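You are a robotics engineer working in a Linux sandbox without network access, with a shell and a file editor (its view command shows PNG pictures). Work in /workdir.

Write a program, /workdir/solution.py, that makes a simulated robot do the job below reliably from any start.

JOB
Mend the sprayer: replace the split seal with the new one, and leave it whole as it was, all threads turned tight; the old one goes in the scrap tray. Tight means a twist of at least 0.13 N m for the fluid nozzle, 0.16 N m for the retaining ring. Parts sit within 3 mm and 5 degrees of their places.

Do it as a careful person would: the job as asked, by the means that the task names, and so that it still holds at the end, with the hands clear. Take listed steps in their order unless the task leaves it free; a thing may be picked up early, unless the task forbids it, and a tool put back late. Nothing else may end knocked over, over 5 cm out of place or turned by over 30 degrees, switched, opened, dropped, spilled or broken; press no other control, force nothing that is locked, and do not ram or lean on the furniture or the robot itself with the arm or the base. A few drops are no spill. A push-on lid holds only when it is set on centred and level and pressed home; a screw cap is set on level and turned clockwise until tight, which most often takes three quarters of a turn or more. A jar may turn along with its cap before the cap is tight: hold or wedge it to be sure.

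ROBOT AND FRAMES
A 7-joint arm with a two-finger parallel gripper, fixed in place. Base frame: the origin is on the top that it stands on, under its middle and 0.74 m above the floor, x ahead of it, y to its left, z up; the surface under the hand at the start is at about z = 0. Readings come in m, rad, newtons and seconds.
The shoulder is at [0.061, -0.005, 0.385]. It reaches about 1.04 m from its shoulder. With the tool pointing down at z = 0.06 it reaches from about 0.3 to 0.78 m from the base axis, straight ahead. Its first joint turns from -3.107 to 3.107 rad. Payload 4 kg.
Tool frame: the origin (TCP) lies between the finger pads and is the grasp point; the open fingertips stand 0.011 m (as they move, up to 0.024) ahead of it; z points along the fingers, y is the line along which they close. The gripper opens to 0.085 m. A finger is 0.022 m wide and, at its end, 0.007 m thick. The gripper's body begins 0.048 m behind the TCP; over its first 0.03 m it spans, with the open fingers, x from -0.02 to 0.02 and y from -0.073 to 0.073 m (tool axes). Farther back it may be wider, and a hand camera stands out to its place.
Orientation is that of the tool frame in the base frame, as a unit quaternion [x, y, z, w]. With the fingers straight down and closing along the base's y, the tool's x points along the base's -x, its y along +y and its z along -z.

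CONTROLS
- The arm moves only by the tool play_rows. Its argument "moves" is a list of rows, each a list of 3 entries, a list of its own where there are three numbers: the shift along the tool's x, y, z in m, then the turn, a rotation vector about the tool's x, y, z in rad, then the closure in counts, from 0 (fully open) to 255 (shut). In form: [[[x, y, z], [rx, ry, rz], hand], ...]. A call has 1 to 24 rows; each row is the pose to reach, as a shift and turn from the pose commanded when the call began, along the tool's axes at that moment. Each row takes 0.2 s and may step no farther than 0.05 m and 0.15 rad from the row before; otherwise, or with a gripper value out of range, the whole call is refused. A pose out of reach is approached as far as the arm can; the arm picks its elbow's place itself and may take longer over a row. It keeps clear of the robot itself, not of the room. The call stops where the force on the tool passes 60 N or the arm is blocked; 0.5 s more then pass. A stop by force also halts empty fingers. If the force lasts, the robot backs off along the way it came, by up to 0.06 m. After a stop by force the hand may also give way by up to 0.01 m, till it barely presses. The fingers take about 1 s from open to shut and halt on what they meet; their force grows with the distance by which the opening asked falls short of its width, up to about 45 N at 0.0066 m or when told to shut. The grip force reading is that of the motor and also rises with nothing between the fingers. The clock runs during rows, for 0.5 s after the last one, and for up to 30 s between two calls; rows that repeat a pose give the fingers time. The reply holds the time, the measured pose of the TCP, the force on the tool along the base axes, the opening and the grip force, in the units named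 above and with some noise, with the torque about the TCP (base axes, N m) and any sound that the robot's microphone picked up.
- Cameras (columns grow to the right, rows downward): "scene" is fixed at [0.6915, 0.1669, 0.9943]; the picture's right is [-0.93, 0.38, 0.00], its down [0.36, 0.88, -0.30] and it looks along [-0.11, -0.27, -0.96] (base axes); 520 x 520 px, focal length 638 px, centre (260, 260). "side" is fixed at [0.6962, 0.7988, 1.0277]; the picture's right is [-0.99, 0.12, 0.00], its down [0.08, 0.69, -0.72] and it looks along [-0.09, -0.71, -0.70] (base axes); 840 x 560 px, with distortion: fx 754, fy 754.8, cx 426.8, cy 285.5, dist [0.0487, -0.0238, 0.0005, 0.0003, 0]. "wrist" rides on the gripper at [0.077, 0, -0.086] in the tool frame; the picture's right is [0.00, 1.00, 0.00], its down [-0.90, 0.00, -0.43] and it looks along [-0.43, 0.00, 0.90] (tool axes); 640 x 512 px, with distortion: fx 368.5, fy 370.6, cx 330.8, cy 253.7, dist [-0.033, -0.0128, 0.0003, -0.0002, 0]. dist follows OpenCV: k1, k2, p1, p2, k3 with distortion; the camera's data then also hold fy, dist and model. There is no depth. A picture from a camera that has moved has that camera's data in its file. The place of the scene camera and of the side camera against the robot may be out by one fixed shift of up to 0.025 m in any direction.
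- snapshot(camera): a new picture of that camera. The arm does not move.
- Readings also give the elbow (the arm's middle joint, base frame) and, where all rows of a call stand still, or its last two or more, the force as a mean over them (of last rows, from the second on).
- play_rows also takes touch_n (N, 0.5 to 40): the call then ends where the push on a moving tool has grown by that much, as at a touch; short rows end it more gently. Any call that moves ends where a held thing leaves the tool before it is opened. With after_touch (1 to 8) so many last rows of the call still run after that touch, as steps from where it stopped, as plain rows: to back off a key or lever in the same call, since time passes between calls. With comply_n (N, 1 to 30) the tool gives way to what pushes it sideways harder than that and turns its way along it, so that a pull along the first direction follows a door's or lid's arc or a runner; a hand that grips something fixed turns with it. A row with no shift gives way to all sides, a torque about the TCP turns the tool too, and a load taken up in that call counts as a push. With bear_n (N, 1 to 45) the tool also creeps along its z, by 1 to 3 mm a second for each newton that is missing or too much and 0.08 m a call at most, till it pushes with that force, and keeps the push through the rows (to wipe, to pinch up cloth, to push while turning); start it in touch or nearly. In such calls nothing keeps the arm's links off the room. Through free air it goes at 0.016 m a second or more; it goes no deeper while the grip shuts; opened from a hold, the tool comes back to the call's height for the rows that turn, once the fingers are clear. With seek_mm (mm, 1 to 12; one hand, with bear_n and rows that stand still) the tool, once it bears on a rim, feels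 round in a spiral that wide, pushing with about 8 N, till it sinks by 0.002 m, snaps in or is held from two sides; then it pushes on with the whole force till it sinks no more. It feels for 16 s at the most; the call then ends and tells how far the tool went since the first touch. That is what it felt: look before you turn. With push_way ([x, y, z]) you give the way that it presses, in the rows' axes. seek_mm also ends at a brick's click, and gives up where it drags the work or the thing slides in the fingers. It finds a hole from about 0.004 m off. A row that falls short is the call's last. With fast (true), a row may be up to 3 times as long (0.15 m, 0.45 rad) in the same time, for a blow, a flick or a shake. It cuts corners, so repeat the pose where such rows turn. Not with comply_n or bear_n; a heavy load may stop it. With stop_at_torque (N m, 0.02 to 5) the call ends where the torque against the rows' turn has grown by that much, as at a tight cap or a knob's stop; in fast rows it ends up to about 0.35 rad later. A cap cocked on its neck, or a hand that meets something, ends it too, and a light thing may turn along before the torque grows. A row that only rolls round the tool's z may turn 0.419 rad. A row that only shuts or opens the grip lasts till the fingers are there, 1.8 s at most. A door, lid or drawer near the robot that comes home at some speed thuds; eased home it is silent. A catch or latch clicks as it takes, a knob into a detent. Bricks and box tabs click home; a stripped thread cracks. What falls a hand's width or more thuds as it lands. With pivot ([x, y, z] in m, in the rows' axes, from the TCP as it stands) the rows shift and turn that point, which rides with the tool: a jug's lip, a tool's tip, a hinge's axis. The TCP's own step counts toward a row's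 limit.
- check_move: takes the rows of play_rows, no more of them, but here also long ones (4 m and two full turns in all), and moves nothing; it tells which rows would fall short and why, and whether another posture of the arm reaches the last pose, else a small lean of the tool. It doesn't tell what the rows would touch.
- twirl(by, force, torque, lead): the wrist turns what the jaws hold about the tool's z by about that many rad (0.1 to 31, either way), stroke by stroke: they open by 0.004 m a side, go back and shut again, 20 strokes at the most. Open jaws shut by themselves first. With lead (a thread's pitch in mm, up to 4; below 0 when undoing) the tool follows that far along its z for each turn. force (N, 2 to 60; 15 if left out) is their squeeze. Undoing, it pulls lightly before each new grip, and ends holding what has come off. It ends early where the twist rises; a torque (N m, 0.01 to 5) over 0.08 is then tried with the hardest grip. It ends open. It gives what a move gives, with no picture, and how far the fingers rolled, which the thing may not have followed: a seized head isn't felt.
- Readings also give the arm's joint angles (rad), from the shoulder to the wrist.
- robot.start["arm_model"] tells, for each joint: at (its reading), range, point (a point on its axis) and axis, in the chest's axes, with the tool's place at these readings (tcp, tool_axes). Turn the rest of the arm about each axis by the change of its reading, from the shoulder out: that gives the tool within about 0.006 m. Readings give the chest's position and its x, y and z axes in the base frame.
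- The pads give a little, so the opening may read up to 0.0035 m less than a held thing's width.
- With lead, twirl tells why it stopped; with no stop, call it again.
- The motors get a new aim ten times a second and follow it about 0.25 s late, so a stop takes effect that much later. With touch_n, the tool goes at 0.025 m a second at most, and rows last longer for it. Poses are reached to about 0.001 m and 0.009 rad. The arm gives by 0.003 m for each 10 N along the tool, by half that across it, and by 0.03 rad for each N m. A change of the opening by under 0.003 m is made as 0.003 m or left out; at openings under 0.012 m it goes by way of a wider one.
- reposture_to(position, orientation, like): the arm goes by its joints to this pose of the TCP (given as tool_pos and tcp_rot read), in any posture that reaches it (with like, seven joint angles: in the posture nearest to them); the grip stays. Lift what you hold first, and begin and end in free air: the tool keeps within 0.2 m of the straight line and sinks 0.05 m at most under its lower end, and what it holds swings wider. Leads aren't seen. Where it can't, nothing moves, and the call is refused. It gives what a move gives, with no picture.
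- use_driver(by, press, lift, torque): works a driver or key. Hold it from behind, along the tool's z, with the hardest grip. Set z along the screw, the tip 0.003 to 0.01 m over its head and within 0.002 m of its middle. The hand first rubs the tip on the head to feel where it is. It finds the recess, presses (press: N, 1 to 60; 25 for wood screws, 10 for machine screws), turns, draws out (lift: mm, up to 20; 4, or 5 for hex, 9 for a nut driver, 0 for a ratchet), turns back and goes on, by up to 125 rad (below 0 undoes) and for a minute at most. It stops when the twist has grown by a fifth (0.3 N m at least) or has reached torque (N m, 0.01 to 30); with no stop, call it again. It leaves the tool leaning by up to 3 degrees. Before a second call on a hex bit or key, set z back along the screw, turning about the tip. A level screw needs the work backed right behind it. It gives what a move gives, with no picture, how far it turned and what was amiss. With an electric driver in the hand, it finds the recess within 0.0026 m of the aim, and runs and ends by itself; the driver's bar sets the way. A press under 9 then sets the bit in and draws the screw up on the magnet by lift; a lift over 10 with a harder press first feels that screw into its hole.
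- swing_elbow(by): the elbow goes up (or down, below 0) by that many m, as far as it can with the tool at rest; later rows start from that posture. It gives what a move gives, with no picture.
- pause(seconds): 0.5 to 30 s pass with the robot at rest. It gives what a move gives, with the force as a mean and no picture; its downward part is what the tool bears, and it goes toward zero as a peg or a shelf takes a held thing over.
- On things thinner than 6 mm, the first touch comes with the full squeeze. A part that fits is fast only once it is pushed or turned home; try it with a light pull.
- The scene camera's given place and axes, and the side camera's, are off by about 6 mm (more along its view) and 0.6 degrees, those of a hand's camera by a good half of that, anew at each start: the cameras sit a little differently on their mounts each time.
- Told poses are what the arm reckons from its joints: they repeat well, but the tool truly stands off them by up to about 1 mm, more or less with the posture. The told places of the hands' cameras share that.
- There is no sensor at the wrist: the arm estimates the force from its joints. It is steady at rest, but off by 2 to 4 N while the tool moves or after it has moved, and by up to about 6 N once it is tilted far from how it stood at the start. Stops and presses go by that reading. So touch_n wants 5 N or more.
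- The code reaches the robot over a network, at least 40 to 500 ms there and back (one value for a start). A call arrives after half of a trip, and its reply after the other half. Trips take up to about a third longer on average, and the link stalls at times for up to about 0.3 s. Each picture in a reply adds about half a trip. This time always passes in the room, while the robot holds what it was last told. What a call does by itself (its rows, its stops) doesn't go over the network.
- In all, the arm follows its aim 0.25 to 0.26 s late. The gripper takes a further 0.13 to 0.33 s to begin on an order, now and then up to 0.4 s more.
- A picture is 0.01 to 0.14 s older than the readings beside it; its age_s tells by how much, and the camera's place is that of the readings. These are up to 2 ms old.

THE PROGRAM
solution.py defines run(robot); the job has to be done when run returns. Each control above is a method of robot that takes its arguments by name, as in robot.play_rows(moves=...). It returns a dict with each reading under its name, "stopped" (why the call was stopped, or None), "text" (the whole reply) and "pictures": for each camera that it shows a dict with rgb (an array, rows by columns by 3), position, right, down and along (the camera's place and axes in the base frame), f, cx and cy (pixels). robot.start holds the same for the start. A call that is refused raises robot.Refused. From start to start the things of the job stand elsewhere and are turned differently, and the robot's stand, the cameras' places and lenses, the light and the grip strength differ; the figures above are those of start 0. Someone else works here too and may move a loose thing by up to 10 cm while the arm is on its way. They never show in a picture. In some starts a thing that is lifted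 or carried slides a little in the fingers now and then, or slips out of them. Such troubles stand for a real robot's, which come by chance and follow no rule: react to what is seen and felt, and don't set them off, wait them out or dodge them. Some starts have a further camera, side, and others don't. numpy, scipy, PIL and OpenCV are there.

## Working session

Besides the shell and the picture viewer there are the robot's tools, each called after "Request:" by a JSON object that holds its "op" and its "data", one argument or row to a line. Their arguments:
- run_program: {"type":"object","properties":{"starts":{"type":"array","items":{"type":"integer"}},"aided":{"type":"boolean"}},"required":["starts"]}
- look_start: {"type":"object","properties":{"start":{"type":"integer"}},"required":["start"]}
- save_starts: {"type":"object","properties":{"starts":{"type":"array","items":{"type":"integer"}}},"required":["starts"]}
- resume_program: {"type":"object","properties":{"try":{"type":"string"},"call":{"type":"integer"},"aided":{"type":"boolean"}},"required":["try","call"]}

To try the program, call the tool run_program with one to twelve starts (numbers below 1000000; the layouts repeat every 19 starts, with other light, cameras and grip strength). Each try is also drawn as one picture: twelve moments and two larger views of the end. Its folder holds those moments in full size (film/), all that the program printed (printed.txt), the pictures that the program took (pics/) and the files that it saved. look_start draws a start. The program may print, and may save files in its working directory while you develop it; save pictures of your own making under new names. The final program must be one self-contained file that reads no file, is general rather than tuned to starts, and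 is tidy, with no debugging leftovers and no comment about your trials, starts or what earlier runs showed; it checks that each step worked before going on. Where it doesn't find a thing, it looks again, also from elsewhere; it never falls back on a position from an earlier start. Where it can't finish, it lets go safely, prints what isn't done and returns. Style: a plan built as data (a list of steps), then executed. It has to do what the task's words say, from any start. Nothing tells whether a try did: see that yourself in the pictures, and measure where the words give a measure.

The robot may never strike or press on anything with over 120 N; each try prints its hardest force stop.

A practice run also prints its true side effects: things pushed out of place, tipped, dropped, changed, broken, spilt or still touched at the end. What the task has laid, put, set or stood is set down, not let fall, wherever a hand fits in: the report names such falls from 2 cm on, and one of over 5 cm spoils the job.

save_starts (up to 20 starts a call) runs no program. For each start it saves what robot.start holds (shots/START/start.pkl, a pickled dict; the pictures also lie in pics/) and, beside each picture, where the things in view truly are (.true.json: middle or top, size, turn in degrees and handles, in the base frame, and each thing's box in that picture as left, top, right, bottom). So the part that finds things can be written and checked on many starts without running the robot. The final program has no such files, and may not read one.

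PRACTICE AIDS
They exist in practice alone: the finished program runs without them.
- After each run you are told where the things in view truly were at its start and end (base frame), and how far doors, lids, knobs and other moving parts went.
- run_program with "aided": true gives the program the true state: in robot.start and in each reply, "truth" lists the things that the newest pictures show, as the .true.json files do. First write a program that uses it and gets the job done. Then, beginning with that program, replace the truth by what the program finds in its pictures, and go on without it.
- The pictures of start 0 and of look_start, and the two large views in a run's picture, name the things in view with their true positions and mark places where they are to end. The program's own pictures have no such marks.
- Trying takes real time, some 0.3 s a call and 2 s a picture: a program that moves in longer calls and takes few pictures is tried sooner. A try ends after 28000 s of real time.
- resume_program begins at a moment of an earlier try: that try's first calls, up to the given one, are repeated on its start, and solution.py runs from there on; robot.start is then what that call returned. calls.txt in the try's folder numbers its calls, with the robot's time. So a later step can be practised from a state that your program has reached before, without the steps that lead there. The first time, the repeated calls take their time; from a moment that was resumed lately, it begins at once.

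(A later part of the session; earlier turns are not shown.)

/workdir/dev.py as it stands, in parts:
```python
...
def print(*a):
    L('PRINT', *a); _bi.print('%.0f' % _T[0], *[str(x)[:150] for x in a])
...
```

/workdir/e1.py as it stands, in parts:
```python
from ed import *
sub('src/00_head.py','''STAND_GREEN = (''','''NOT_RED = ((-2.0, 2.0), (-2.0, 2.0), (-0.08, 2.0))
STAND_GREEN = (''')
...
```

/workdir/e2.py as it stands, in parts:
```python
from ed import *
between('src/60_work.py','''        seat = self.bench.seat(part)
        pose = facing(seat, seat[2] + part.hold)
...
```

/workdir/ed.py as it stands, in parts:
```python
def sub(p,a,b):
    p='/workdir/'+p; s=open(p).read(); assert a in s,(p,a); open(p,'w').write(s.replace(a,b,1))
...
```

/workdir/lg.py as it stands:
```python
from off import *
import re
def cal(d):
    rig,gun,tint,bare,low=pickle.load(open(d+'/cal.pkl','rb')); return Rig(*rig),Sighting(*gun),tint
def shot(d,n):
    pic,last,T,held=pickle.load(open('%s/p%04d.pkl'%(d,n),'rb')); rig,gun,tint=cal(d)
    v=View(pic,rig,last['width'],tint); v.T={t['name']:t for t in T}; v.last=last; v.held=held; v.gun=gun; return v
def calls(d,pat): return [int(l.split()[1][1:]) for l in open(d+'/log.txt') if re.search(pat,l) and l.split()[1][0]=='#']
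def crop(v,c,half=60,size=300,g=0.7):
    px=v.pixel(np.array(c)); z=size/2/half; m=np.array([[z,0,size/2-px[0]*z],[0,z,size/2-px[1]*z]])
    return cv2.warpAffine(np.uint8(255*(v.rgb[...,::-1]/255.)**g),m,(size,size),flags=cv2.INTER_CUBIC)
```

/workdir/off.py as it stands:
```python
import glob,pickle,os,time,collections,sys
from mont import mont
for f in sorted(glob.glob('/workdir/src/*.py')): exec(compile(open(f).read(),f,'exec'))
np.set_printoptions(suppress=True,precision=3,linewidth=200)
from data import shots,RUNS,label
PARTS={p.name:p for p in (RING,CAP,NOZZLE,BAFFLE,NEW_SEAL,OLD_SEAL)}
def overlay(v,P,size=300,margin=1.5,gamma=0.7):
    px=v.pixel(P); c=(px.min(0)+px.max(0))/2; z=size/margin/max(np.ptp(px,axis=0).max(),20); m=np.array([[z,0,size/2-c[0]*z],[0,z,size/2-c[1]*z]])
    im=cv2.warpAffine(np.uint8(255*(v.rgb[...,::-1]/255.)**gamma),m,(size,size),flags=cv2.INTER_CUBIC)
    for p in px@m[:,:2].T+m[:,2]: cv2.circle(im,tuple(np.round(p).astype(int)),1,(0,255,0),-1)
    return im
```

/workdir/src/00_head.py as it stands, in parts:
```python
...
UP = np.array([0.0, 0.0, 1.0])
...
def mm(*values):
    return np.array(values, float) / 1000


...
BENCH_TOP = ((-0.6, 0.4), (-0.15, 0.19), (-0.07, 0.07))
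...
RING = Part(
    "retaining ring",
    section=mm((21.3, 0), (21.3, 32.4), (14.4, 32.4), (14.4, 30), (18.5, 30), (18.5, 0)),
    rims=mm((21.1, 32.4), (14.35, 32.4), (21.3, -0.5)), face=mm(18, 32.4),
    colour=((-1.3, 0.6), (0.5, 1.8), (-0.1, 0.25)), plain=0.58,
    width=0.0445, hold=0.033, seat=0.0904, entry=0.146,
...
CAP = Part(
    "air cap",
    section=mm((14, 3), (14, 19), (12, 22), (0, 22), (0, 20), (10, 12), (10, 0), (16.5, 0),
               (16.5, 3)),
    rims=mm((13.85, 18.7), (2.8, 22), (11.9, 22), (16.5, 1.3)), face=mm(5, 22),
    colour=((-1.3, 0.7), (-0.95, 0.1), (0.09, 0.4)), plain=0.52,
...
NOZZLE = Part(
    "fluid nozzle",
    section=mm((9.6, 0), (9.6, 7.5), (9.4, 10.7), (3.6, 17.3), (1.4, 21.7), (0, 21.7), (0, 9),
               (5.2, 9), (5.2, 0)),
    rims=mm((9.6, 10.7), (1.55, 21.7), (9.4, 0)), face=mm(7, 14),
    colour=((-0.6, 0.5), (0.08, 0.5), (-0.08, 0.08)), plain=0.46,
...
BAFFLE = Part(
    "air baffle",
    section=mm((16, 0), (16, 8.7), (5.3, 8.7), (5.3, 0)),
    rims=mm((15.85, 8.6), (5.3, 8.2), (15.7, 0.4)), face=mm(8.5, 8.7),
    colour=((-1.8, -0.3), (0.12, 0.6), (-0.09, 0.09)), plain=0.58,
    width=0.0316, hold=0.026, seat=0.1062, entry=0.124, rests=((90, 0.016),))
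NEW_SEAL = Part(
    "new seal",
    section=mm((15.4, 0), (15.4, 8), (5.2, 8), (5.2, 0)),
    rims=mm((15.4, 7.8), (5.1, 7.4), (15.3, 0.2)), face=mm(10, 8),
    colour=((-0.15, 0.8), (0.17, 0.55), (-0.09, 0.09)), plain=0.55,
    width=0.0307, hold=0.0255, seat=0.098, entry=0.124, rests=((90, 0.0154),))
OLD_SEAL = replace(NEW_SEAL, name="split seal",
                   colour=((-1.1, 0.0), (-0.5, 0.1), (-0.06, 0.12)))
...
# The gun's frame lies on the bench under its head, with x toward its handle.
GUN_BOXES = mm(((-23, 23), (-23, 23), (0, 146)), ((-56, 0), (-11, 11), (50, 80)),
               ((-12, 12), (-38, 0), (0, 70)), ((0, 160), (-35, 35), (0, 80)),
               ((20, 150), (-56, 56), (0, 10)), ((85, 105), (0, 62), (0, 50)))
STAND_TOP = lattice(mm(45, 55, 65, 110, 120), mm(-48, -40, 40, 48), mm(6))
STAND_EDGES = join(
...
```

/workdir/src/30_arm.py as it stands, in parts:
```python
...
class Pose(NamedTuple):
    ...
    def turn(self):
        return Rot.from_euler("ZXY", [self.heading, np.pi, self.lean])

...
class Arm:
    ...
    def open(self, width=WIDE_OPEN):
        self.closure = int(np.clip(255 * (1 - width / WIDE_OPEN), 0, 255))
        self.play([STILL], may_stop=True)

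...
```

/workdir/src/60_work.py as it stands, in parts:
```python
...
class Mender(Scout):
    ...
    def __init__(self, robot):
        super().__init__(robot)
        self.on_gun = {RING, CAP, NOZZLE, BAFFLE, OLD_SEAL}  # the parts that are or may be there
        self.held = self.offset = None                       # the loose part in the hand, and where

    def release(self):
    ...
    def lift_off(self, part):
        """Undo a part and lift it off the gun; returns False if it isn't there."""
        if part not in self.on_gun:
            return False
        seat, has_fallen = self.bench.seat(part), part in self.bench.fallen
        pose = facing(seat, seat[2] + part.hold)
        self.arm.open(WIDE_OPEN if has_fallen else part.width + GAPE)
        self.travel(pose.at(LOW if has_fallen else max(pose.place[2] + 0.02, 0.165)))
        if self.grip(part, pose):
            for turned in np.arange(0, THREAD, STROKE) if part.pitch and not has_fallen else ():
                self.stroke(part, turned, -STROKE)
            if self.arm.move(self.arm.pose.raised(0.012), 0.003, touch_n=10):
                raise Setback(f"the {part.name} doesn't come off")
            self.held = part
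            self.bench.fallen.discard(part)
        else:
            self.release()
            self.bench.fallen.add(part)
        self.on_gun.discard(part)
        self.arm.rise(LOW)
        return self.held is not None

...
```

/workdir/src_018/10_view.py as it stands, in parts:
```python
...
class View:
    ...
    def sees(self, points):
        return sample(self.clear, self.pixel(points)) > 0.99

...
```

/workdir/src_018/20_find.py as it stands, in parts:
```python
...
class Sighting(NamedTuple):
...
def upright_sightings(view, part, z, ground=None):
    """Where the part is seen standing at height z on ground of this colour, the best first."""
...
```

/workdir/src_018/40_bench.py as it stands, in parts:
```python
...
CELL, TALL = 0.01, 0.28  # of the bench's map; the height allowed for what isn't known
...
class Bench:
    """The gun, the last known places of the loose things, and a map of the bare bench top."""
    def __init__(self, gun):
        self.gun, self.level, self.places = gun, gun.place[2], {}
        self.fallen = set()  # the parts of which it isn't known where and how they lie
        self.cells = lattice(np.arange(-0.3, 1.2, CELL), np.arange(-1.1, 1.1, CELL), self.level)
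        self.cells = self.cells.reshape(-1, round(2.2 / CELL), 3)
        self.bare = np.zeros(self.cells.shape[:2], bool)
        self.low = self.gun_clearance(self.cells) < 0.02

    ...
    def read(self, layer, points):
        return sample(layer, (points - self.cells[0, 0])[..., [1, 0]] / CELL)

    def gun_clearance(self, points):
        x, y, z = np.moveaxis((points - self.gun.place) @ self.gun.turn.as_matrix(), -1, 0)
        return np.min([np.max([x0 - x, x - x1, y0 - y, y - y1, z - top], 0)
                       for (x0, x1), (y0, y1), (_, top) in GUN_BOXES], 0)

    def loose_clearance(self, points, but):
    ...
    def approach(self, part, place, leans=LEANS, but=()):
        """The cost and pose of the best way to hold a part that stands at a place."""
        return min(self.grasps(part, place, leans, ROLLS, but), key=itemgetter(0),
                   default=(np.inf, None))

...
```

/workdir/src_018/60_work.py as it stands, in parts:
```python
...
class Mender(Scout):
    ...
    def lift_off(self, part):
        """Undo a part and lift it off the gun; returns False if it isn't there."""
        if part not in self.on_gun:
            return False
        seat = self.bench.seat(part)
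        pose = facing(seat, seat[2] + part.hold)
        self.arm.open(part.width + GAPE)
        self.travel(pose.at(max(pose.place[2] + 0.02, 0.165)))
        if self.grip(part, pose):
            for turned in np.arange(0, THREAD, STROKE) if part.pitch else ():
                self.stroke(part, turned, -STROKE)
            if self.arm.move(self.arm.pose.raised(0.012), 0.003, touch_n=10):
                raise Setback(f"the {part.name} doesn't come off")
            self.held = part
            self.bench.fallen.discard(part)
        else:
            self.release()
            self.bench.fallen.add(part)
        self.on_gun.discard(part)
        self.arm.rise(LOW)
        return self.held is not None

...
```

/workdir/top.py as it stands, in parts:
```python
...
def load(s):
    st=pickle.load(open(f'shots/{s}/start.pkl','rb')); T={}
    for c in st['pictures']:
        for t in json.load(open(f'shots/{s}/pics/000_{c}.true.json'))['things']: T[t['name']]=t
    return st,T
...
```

```bash
cd /workdir && cat > g3.py <<'E'
from lg import *
d='runs/020_start100'
for n in (155,159,162,163,164,165,166):
    if not os.path.exists('%s/p%04d.pkl'%(d,n)): continue
    v=shot(d,n); print(n,v.hand_place,v.sees(np.array([[0.56,-0.1,0.02]])),[(u.place,round(u.score,2)) for u in upright_sightings(v,CAP,-0.0012,BENCH_TOP)])
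E
python g3.py; grep -v '   \. ' runs/020_start104/log.txt | sed -n '/LANDED new seal/,/not found standing/p' | grep -v is_seen | cut -c1-210 | head -30;  echo; grep -v '   \. ' runs/020_start105/log.txt | sed -n '/LANDED air baffle/,/nowhere/p' | grep -v is_seen | cut -c1-210 | head -20; echo;  sed -n '/STEP take off the fluid/,/get at the/p' runs/020_start110/log.txt | grep -v is_seen | cut -c1-210 | tail -62 | head -24; grep -B6 "was blocked" runs/020_start105/log.txt | cut -c1-220 | head -20
```

```text
155 [ 0.47 -0.33  0.34] [ True] [(array([ 0.498, -0.178, -0.001]), np.float64(0.53))]
162 [ 0.548 -0.284  0.099] [False] []
166 [ 0.548 -0.284  0.098] [False] []
 363.2 #207 LANDED new seal [-0.0367  0.0344  0.0041] 0 [0.633 0.267 0.004]
 363.2 #207 PRINT Setback (put on the new seal): left the tool (made to)
 363.2 #207 STEP clear the hand
 364.8 #208 STEP put on the new seal
 368.9 #212 loose_sightings   new seal -> [S([ 0.6313  0.2673 -0.0001] 0.86)] ([0.633, 0.267, 0.004], 74.0, 0)
 368.9 #212 lumps   new seal -> [S([ 0.6313  0.2673 -0.0001] 0.86), S([ 0.64    0.2598 -0.0001] 21.41)] ([0.633, 0.267, 0.004], 74.0, 0)
 391.9 #225 loose_sightings   new seal -> [] ([0.633, 0.267, 0.004], 74.0, 0)
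 391.9 #225 lumps   new seal -> [] ([0.633, 0.267, 0.004], 74.0, 0)
 391.9 #225 loose_sightings   new seal -> [S([ 0.6322  0.2677 -0.0001] 0.80)] ([0.633, 0.267, 0.004], 74.0, 0)
 391.9 #225 lumps   new seal -> [S([ 0.6322  0.2677 -0.0001] 0.80)] ([0.633, 0.267, 0.004], 74.0, 0)
 391.9 #225 loose_sightings   new seal -> [S([ 0.6321  0.2671 -0.0001] 0.80)] ([0.633, 0.267, 0.004], 74.0, 0)
 391.9 #225 lumps   new seal -> [S([ 0.6321  0.2671 -0.0001] 0.80), S([ 0.6441  0.2576 -0.0001] 21.78)] ([0.633, 0.267, 0.004], 74.0, 0)
 391.9 #225 examine  new seal [ 0.6313  0.2673 -0.0001] -> S([ 0.6321  0.2674 -0.0001] 0.62 ax[0. 0. 1.]) ([0.633, 0.267, 0.004], 74.0, 0)
 396.8 #226 inspect  new seal [ 0.6321  0.2674 -0.0001] -> None ([0.633, 0.267, 0.004], 74.0, 0)
 404.1 #231 loose_sightings   new seal -> [S([ 0.6319  0.2674 -0.0001] 0.86)] ([0.633, 0.267, 0.004], 74.0, 0)
 405.3 #232 inspect  new seal [ 0.6319  0.2674 -0.0001] -> None ([0.633, 0.267, 0.004], 74.0, 0)
 410.5 #235 loose_sightings   new seal -> [S([ 0.6322  0.2675 -0.0001] 0.84)] ([0.633, 0.267, 0.004], 74.0, 0)
 411.6 #236 inspect  new seal [ 0.6322  0.2675 -0.0001] -> None ([0.633, 0.267, 0.004], 74.0, 0)
 420.8 #240 loose_sightings   new seal -> [S([ 0.632   0.2678 -0.0001] 0.85)] ([0.633, 0.267, 0.004], 74.0, 0)
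 421.9 #241 inspect  new seal [ 0.632   0.2678 -0.0001] -> None ([0.633, 0.267, 0.004], 74.0, 0)
 421.9 #242 loose_sightings   new seal -> [] ([0.633, 0.267, 0.004], 74.0, 0)
 421.9 #243 loose_sightings   new seal -> [] ([0.633, 0.267, 0.004], 74.0, 0)
 429.0 #247 loose_sightings   new seal -> [S([ 0.6322  0.2673 -0.0001] 0.85)] ([0.633, 0.267, 0.004], 74.0, 0)
 430.0 #248 inspect  new seal [ 0.6322  0.2673 -0.0001] -> None ([0.633, 0.267, 0.004], 74.0, 0)
 435.2 #251 loose_sightings   new seal -> [S([ 0.632   0.2675 -0.0001] 0.86)] ([0.633, 0.267, 0.004], 74.0, 0)
 436.3 #252 inspect  new seal [ 0.632   0.2675 -0.0001] -> None ([0.633, 0.267, 0.004], 74.0, 0)
 445.5 #256 loose_sightings   new seal -> [S([ 0.6321  0.2677 -0.0001] 0.83)] ([0.633, 0.267, 0.004], 74.0, 0)
 446.6 #257 inspect  new seal [ 0.6321  0.2677 -0.0001] -> None ([0.633, 0.267, 0.004], 74.0, 0)
 452.4 #260 loose_sightings   new seal -> [S([ 0.6326  0.2675 -0.0001] 0.73)] ([0.633, 0.267, 0.004], 74.0, 0)
 453.4 #261 inspect  new seal [ 0.6326  0.2675 -0.0001] -> None ([0.633, 0.267, 0.004], 74.0, 0)

 375.4 #206 LANDED air baffle [0.0004 0.0001 0.1109] 0 [0.4   0.225 0.111]
 375.4 #206 PRINT Setback (take off the air baffle): left the tool (made to)
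 375.4 #206 STEP clear the hand
 377.0 #207 STEP take off the air baffle
 385.7 #212 grip  air baffle P([0.3996 0.2249 0.1323] h0.585 l0.00) -> False ([0.4, 0.225, 0.111], 0.0, 0)
 393.0 #218 loose_sightings   air baffle -> [] ([0.4, 0.225, 0.111], 0.0, 0)
 393.0 #218 lumps   air baffle -> [] ([0.4, 0.225, 0.111], 0.0, 0)
 399.2 #221 loose_sightings   air baffle -> [] ([0.4, 0.225, 0.111], 0.0, 0)
 399.2 #221 lumps   air baffle -> [] ([0.4, 0.225, 0.111], 0.0, 0)
 409.5 #225 loose_sightings   air baffle -> [] ([0.4, 0.225, 0.111], 0.0, 0)
 409.5 #225 lumps   air baffle -> [] ([0.4, 0.225, 0.111], 0.0, 0)
 409.5 #226 loose_sightings   air baffle -> [S([0.4949 0.6606 0.0001] 0.64)] ([0.4, 0.225, 0.111], 0.0, 0)
 409.5 #226 lumps   air baffle -> [] ([0.4, 0.225, 0.111], 0.0, 0)
 409.5 #227 loose_sightings   air baffle -> [S([0.4081 0.5862 0.0001] 0.67)] ([0.4, 0.225, 0.111], 0.0, 0)
 409.5 #227 lumps   air baffle -> [] ([0.4, 0.225, 0.111], 0.0, 0)
 418.5 #231 loose_sightings   air baffle -> [] ([0.4, 0.225, 0.111], 0.0, 0)
 418.5 #231 lumps   air baffle -> [] ([0.4, 0.225, 0.111], 0.0, 0)
 424.7 #234 loose_sightings   air baffle -> [] ([0.4, 0.225, 0.111], 0.0, 0)
 424.7 #234 lumps   air baffle -> [] ([0.4, 0.225, 0.111], 0.0, 0)
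 435.0 #238 loose_sightings   air baffle -> [] ([0.4, 0.225, 0.111], 0.0, 0)

 424.6 #207 lumps   fluid nozzle -> [S([ 0.5712 -0.1821 -0.0004] 28.54), S([ 0.5417 -0.3561 -0.0004] 20.35)] ([0.832, -0.296, 0.008], 78.0, 127)
 428.5 #208   . play_ 10  [0.5714, -0.1822, 0.1951] F [0.5, -1.3, 1.1] Tz 0.02 w 0.0852 j [0.201, 1.178] 
 430.4 #209   . play_ 5  [0.5711, -0.182, 0.099] F [-0.4, 0.9, 0.6] Tz -0.08 w 0.0852 j [0.162, 1.194] 
 432.0 #211   . play_ 2  [0.5711, -0.182, 0.0993] F [-0.4, 0.8, 0.5] Tz -0.08 w 0.0852 j [0.162, 1.194] 
 434.1 #213   . play_ 5  [0.5707, -0.1827, 0.1958] F [-0.5, -0.9, -0.8] Tz -0.01 w 0.0852 j [0.201, 1.18] 
 439.5 #214   . play_ 23  [0.5716, -0.1824, 0.1946] F [-0.7, -0.7, -0.1] Tz -0.06 w 0.0852 j [0.881, -1.161] 
 441.1 #215   . play_ 4  [0.5714, -0.1821, 0.1948] F [-0.6, -0.5, 0.3] Tz -0.02 w 0.0852 j [0.956, -1.506] 
 442.8 #216   . play_ 5  [0.5707, -0.1823, 0.0992] F [-0.9, -0.5, 1.4] Tz -0.06 w 0.0852 j [0.867, -1.424] 
 442.8 #217 loose_sightings   fluid nozzle -> [] ([0.832, -0.296, 0.008], 78.0, 127)
 442.8 #217 lumps   fluid nozzle -> [] ([0.832, -0.296, 0.008], 78.0, 127)
 442.8 #217 loose_sightings   fluid nozzle -> [] ([0.832, -0.296, 0.008], 78.0, 127)
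 442.8 #217 lumps   fluid nozzle -> [] ([0.832, -0.296, 0.008], 78.0, 127)
 442.8 #217 loose_sightings   fluid nozzle -> [] ([0.832, -0.296, 0.008], 78.0, 127)
 442.8 #217 lumps   fluid nozzle -> [] ([0.832, -0.296, 0.008], 78.0, 127)
 442.8 #217 examine  fluid nozzle [ 0.5712 -0.1821 -0.0004] -> None ([0.832, -0.296, 0.008], 78.0, 127)
 446.9 #218   . play_ 5  [0.5704, -0.1824, 0.1955] F [0.7, 0.1, 0.4] Tz -0.07 w 0.0852 j [0.969, -1.497] 
 449.1 #219   . swing 0 {'by': 0.3} [0.5708, -0.1824, 0.1954] F [-0.6, -0.3, -0.4] Tz -0.01 w 0.0852 j [0.291, -1.901] 
 451.4 #220   . play_ 7  [0.5703, -0.182, 0.3407] F [-0.7, -0.2, -0.1] Tz -0.01 w 0.0852 j [0.344, -1.943] 
 456.7 #221   . play_ 23  [0.5496, -0.329, 0.34] F [1.3, -0.3, -0.1] Tz 0.02 w 0.0852 j [-0.293, 0.888] 
 458.7 #222   . play_ 6  [0.5419, -0.3558, 0.3398] F [-0.4, 1.6, -0.3] Tz 0.01 w 0.0852 j [-0.398, 1.415] 
 460.4 #223   . play_ 5  [0.542, -0.3556, 0.1943] F [-0.6, -1.1, -0.2] Tz 0.1 w 0.0852 j [-0.387, 1.349] 
 462.2 #224   . play_ 5  [0.5421, -0.3564, 0.099] F [-0.3, -1.6, 0.2] Tz -0.01 w 0.0852 j [-0.346, 1.323] 
 464.3 #226   . play_ 5  [0.5417, -0.3566, 0.1962] F [1.2, -1.0, 0.1] Tz 0.01 w 0.0852 j [-0.38, 1.356] 
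 466.5 #227   . play_ 7  [0.5413, -0.3563, 0.3405] F [0.0, -0.4, 0.0] Tz 0.01 w 0.0852 j [-0.401, 1.414] 
1108.1 #555   . play_ 23  [0.237, 0.2271, 0.269] F [1.5, -0.9, -1.2] Tz -0.12 w 0.0852 j [-0.168, -0.101] 
1113.3 #556   . play_ 23  [0.0192, 0.344, 0.1981] F [0.9, 0.0, 0.3] Tz 0.01 w 0.0852 j [-0.806, 1.36] 
1114.3 #557   . play_ 2  [0.008, 0.3445, 0.1952] F [0.1, -0.8, -1.0] Tz 0.04 w 0.0852 j [-0.834, 1.424] 
1115.9 #558   . play_ 5  [0.008, 0.3443, 0.0996] F [1.0, 0.6, -0.8] Tz 0.07 w 0.0852 j [-0.546, 1.164] 
1117.8 #560   . play_ 5  [0.008, 0.3439, 0.1953] F [0.9, -0.9, -0.9] Tz 0.14 w 0.0852 j [-0.824, 1.429] 
1119.6 #561   . swing 0 {'by': 0.3} [0.008, 0.3439, 0.1949] F [0.2, -0.3, -0.8] Tz -0.05 w 0.0852 j [-0.321, 1.847] 
1123.0 #562   . play_ 18  [0.007, 0.3453, 0.1947] F [0.6, 0.2, -0.2] Tz 0.09 w 0.0852 j [-0.183, 0.426] stopped in row 14: the arm was blocked (arm near the robot's body); the commanded pose is now the measured one
1123.0 #562 PRINT Setback (take off the air baffle): stopped in row 14: the arm was blocked (arm near the robot's body); the commanded pose is now the measured one
```

```bash
cd /workdir && sed -n '/#196 /,/#216 /p' runs/020_start105/log.txt | cut -c1-220; sed -n '/STEP take off the fluid/,/get at the/p' runs/020_start110/log.txt | grep -B8 -A3 'left the tool' | cut -c1-220 | head -16; cat > g4.py <<'E'
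from lg import *
import sys
d=sys.argv[1]; ims=[]
for n in map(int,sys.argv[2:]):
    pic=pickle.load(open('%s/p%04d.pkl'%(d,n),'rb'))[0]; im=cv2.resize(pic['rgb'][...,::-1],(640,512)); cv2.putText(im,str(n),(5,20),0,0.6,(0,0,255),2); ims.append(im)
if len(ims)%2: ims.append(ims[0]*0)
cv2.imwrite('v/g4.png',np.vstack([np.hstack(ims[i:i+2]) for i in range(0,len(ims),2)]))
E
python g4.py runs/020_start105 205 218; cp v/g4.png v/g5.png; python g4.py runs/020_start104 212 225
```

```text
 362.4 #196   . swing 0 {'by': 0.3} [0.3999, 0.079, 0.1949] F [0.7, 0.1, -1.5] Tz 0.03 w 0.0521 j [0.464, 0.368] 
 364.0 #197   . play_ 5  [0.3989, 0.2254, 0.1952] F [0.3, -0.7, -0.9] Tz 0.0 w 0.0521 j [0.344, 0.265] 
 365.2 #198   . play_ 3  [0.3997, 0.2247, 0.165] F [0.9, 0.5, -0.9] Tz -0.12 w 0.0521 j [0.307, 0.293] 
 367.4 #199   . play_ 8 {'touch_n': 6} [0.3999, 0.2248, 0.1323] F [0.5, 1.1, 0.7] Tz -0.04 w 0.0521 j [0.265, 0.319] 
 368.4 #200   . play_ 2  [0.3999, 0.2249, 0.1326] F [0.5, 1.1, 0.7] Tz -0.04 w 0.0521 j [0.265, 0.319] 
 369.8 #201   . play_ 1  [0.4, 0.2249, 0.1328] F [1.0, 1.0, 1.6] Tz -0.03 w 0.0319 j [0.265, 0.321] 
 369.8 #201 grip  air baffle P([0.3996 0.2249 0.1323] h0.585 l0.00) -> True ([0.4, 0.225, 0.111], 0.0, 0)
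 371.7 #202   . play_ 6 {'touch_n': 10} [0.3999, 0.2253, 0.1446] F [0.2, 0.5, -1.0] Tz 0.02 w 0.0319 j [0.279, 0.307] 
 373.3 #203   . play_ 5  [0.3993, 0.2254, 0.1949] F [-0.1, -0.4, -1.0] Tz 0.02 w 0.0403 j [0.326, 0.255] 
 375.4 #204   . pause 0 {'seconds': 1.5} [0.3992, 0.2253, 0.1946] F [-0.1, -0.3, -1.0] Tz 0.03 w 0.0403 j [0.326, 0.255] 
 375.4 #204    | heard: thud, thud
 375.4 #204 DROP air baffle [0.0003 0.0004 0.1949]
 375.4 #206 LANDED air baffle [0.0004 0.0001 0.1109] 0 [0.4   0.225 0.111]
 375.4 #206 PRINT Setback (take off the air baffle): left the tool (made to)
 375.4 #206 STEP clear the hand
 377.0 #207   . play_ 1  [0.3992, 0.2253, 0.1946] F [0.0, -0.4, -0.9] Tz 0.03 w 0.0605 j [0.326, 0.255] 
 377.0 #207 STEP take off the air baffle
 378.2 #208   . play_ 1  [0.3992, 0.2253, 0.1945] F [-0.1, -0.4, -1.0] Tz 0.03 w 0.0852 j [0.326, 0.255] 
 379.2 #209   . play_ 2  [0.4, 0.2251, 0.1957] F [-0.3, 0.3, -1.4] Tz 0.07 w 0.0852 j [0.326, 0.255] 
 382.6 #210   . play_ 14 {'touch_n': 6} [0.3999, 0.2252, 0.1322] F [0.4, 0.4, 0.0] Tz 0.15 w 0.0852 j [0.283, 0.316] 
 383.6 #211   . play_ 2  [0.4, 0.2253, 0.1324] F [0.4, 0.3, 0.0] Tz 0.14 w 0.0852 j [0.283, 0.316] 
 385.7 #212   . play_ 1  [0.4, 0.2255, 0.1323] F [-0.7, 0.3, -0.6] Tz 0.19 w 0.0096 j [0.274, 0.326] 
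 385.7 #212 grip  air baffle P([0.3996 0.2249 0.1323] h0.585 l0.00) -> False ([0.4, 0.225, 0.111], 0.0, 0)
 386.9 #213   . play_ 1  [0.3997, 0.2246, 0.1324] F [-0.6, -1.0, -0.2] Tz -0.01 w 0.0293 j [0.274, 0.328] 
 388.3 #214   . play_ 4  [0.4, 0.2246, 0.1949] F [-0.5, 0.5, -0.5] Tz 0.1 w 0.0293 j [0.335, 0.262] 
 389.9 #215   . play_ 1  [0.4, 0.2245, 0.195] F [-0.5, 0.5, -0.5] Tz 0.1 w 0.0852 j [0.335, 0.262] 
 391.9 #216   . play_ 7  [0.3999, 0.2245, 0.3403] F [-0.6, -0.1, -0.6] Tz -0.02 w 0.0852 j [0.424, 0.152] 
 264.6 #127   . play_ 13  [0.6195, -0.1584, 0.1445] F [-1.3, -0.3, 0.7] Tz -0.05 w 0.0268 j [0.976, -1.913] 
 265.7 #128   . play_ 2  [0.6197, -0.1585, 0.1434] F [-0.7, -0.7, 0.1] Tz -0.05 w 0.0268 j [0.972, -1.911] 
 267.3 #129   . play_ 1  [0.6199, -0.1588, 0.1436] F [0.4, -1.0, -0.3] Tz -0.03 w 0.0188 j [0.969, -1.915] 
 272.1 #130   . play_ 13  [0.6194, -0.159, 0.1449] F [-0.3, -0.4, 0.0] Tz -0.1 w 0.0188 j [-0.988, 1.911] 
 274.1 #131   . play_ 6 {'touch_n': 10} [0.6198, -0.1589, 0.1569] F [1.0, -0.2, 0.7] Tz -0.07 w 0.0188 j [-0.995, 1.918] 
 275.5 #132   . play_ 3  [0.6191, -0.1585, 0.1943] F [0.1, -1.4, 0.2] Tz 0.01 w 0.0188 j [-1.016, 1.944] 
 275.5 #132 free_spot  fluid nozzle 0.0000 -> [[ 0.62   -0.28   -0.0004], P([ 0.62   -0.28    0.0256] h-0.987 l0.00)] ([0.619, -0.159, 0.126], 135.0, 0)
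 278.2 #133   . swing 0 {'by': 0.3} [0.6192, -0.1585, 0.1944] F [-0.7, -1.5, -0.9] Tz -0.03 w 0.0188 j [-0.175, 2.4] 
 282.9 #134   . play_ 23  [0.6222, -0.2546, 0.1947] F [0.0, 0.8, -0.8] Tz -0.09 w 0.0 j [0.45, 0.335] stopped in row 20: the held thing left the tool; the commanded pose is now the measured one
 282.9 #134    | heard: thud | stopped in row 20: the held thing left the tool; the commanded pose is now the measured one
 282.9 #134 PRINT Setback (take off the fluid nozzle): stopped in row 20: the held thing left the tool; the commanded pose is now the measured one
 282.9 #134 STEP clear the hand
 284.4 #135   . play_ 1  [0.6221, -0.2547, 0.1942] F [0.0, 0.6, -0.3] Tz -0.1 w 0.02 j [0.449, 0.339] 
 284.4 #135 STEP take off the fluid nozzle
```

View /workdir/v/g4.png

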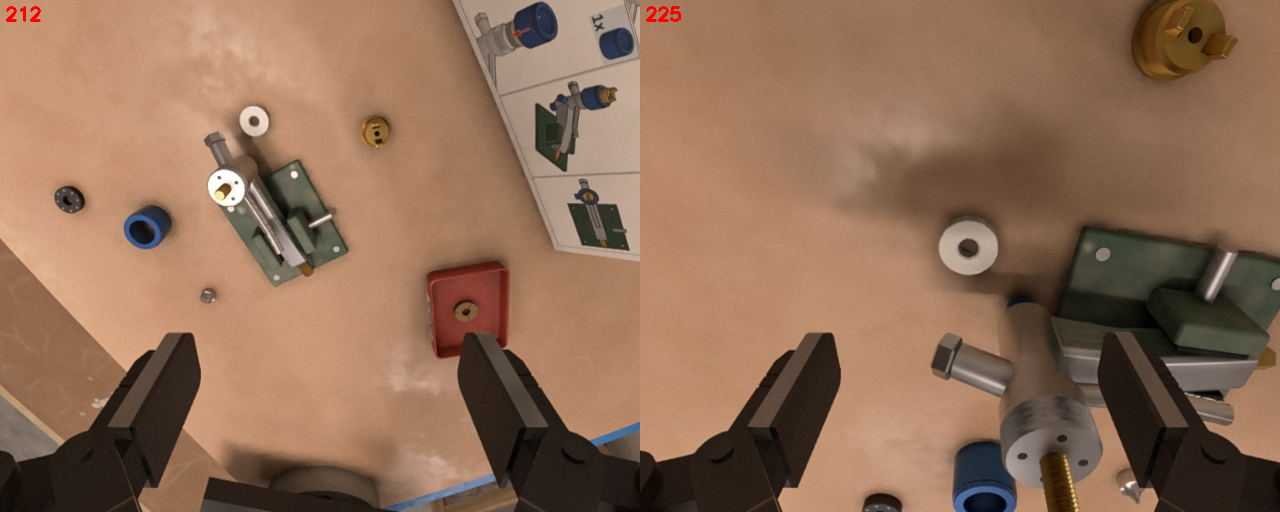

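```bash
cd /workdir && cat > e3.py <<'E'
from ed import *
sub('src/60_work.py','if part.pitch and not has_fallen else ()','if part.pitch else ()')
sub('src/00_head.py','''GUN_BOXES = mm(((-23, 23), (-23, 23), (0, 146)), ((-56, 0), (-11, 11), (50, 80)),
               ((-12, 12), (-38, 0), (0, 70)), ((0, 160), (-35, 35), (0, 80)),
               ((20, 150), (-56, 56), (0, 10)), ((85, 105), (0, 62), (0, 50)))
''','''BARE_HEAD = mm((19, 98), (5.5, 124))  # (radius, top) of the barrel and of its stem
GUN_BOXES = mm(((-56, 0), (-11, 11), (50, 80)), ((-12, 12), (-38, 0), (0, 70)),
               ((0, 160), (-35, 35), (0, 80)), ((20, 150), (-56, 56), (0, 10)),
               ((85, 105), (0, 62), (0, 50)))
''')
sub('src/40_bench.py','''        self.fallen = set()  # the parts of which it isn't known where and how they lie
''','''        self.on_gun = {RING, CAP, NOZZLE, BAFFLE, OLD_SEAL}  # the parts that are or may be there
        self.fallen = set()  # the parts of which it isn't known where and how they lie
''')
sub('src/40_bench.py','''        return np.min([np.max([x0 - x, x - x1, y0 - y, y - y1, z - top], 0)
                       for (x0, x1), (y0, y1), (_, top) in GUN_BOXES], 0)
''','''        head = [*BARE_HEAD, *(part.section.max(0) + [0, part.seat] for part in self.on_gun)]
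        return np.min([np.maximum(np.hypot(x, y) - radius, z - top) for radius, top in head]
                      + [np.max([x0 - x, x - x1, y0 - y, y - y1, z - top], 0)
                         for (x0, x1), (y0, y1), (_, top) in GUN_BOXES], 0)
''')
s=open('src/60_work.py').read()
s=s.replace('''        self.on_gun = {RING, CAP, NOZZLE, BAFFLE, OLD_SEAL}  # the parts that are or may be there
        self.held = self.offset = None                       # the loose part in the hand, and where
''','''        self.held = self.offset = None  # the loose part in the hand, and its place there
''').replace('self.on_gun','self.bench.on_gun')
open('src/60_work.py','w').write(s)
E
python e3.py; cat > g5.py <<'E'
from lg import *
import sys
from multiprocessing import Pool
def zone(d):
    rig,gun,tint,bare,low=pickle.load(open(d+'/cal.pkl','rb')); b=Bench(Sighting(*gun)); b.bare=bare; b.low=low
    tall = cv2.morphologyEx(np.uint8(~b.bare & ~b.low), cv2.MORPH_OPEN, np.ones((9, 9)))
    b.to_tall = CELL * np.float32(distance_transform_edt(tall == 0)- distance_transform_edt(tall)); b.on_gun=set()
    out=[d]
    for y in np.arange(90,-91,-10):
        row=''
        for x in np.arange(-90,200,10):
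            p=b.gun.place+b.gun.turn.apply(mm(x,y,0)); g=b.gun_clearance(p[None]+0.004*UP)[0]
            if g<0.005: row+='##'
            elif g>0.06: row+='  '
            else:
                c,pose=b.approach(NEW_SEAL,p); row+='XX' if pose is None else ' .' if c<2 else ' o'
        out.append(row)
    return out
with Pool(4) as P: Z=P.map(zone,['runs/020_start%d'%k for k in (104,105,100,110)])
for a,b in ((0,1),(2,3)):
    for l,r in zip(Z[a],Z[b]): print('%-60s | %s'%(l,r))
E
nproc; time python g5.py
```

```text
2
runs/020_start104                                            | runs/020_start105
         . . . . . . . . . . . . . . . . . . . . . . . . .   |        . . . . . . . . . . . . . . . . . . . . . . . . . .
       . . . . . . . . . . . . . . . . . . . . . . . . . .   |        . . . . . . . . . . . . . . . . . . . . . . . . . .
 . . . . . . . . . . . . . o o o o o o o o o o o . . . . .   |  . . . . . . . . . o . . o o o o o o o o o o o . . . . . .
 . . . . . . . o o o o############################ . . . .   |  . . . . . . . o o o o############################ . . . .
 . . . . . o o o o o o############################ o o . .   |  . . . . . o o o o o o############################ o . . .
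 . . . . o o o oXX##XX############################## o . .   |  . . . . o o o o o################################ o o . .
 . . . o o oXXXXXX################################## o o .   |  . . . o o oXXXXXX################################## o . .
 . . o o oXXXXXX#################################### o o .   |  . . o o o oXXXX#################################### o o .
 . . o##############################################XX o .   |  . . o##############################################XX o .
 . . o##############################################XX o .   |  . . .##############################################XX o .
 . . o##############################################XX o .   |  . . .##############################################XX o .
 . . o o oXXXXXX#################################### o o .   |  . . o o oXXXXXX#################################### o o .
 . . . o oXXXXXX#################################### o . .   |  . . . . oXXXXXX#################################### o o .
 . . . . o o o o#################################### o . .   |  . . . . o o oXX#################################### o o .
 . . . . . o o o o o o############################ o . . .   |  . . . . . o o o o o o############################ o o . .
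 . . . . . . . o o o o############################ . . . .   |  . . . . . . . . o o o############################ . . . .
 . . . . . . . . . o o o . o o o o o o o o o o . . . . . .   |  . . . . . . . . . o . . . . o o o o o o o o . . . . . . .
     . . . . . . . . . . . . . . . . . . . . . . . . . . .   |      . . . . . . . . . . . . . . . . . . . . . . . . . . .
     . . . . . . . . . . . . . . . . . . . . . . . . . . .   |      . . . . . . . . . . . . . . . . . . . . . . . . . . .
runs/020_start100                                            | runs/020_start110
         . . . . . . . . . . . . . . . . . . . . . . . . .   |          . . . . . . . . . . . . . . . . . . . . . . . . .
       . . . . . . . . . . . . . . . . . . . . . . . . . .   |        . . . . . . . . . . . . . . . . . o . . . . . . . .
 . . . . . . . . . . . . o o o o o o o o o o o o . . . . .   |  . . . . . . . . o o . . o o o o o o o o o o o o . . . . .
 . . . . . . . o o o o############################ . . . .   |  . . . . . . . o o o o############################ . . . .
 . . . . . . o o o o o############################ o o . .   |  . . . . . o o o o o o############################ o . . .
 . . . . o o oXX o################################ o o . .   |  . . . . o o o o oXXXX############################## o . .
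 . . . . o oXXXXXX################################## o o .   |  . . . . o oXXXXXX################################## o o .
 . . . o o oXXXX#################################### o o .   |  . . o o o oXXXX#################################### o o .
 . . .##############################################XX o .   |  . . o############################################## o o .
 . . .##############################################XX o .   |  . . o##############################################XX o .
 . . o##############################################XX o .   |  . . o############################################## o o .
 . . . o oXXXXXX#################################### o o .   |  . . o oXXXXXXXX#################################### o o .
 . . . o oXXXXXX#################################### o o .   |  . . . . oXXXXXX#################################### o o .
 . . . . o o o o#################################### o . .   |  . . . . o o oXX################################## o o . .
 . . . . . o o o o oXX############################ o . . .   |  . . . . . o o o o oXX############################ o o . .
 . . . . . . . o o o o############################ . . . .   |  . . . . . . . o o o o############################ . . . .
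 . . . . . . . . o o o o o . o o o o o o o o . . . . . . .   |  . . . . . . . . . o o o . . o o o o o o o o o . . . . . .
     . . . . . . . . . . . . . . . . . . . . . . . . . . .   |      . . . . . . . . . . . . . . . . . . . . . . . . . . .
     . . . . . . . . . . . . . . . . . . . . . . . . . . .   |      . . . . . . . . . . . . . . . . . . . . . . . . . . .
real	0m42.122s
user	1m23.164s
sys	0m0.133s
```

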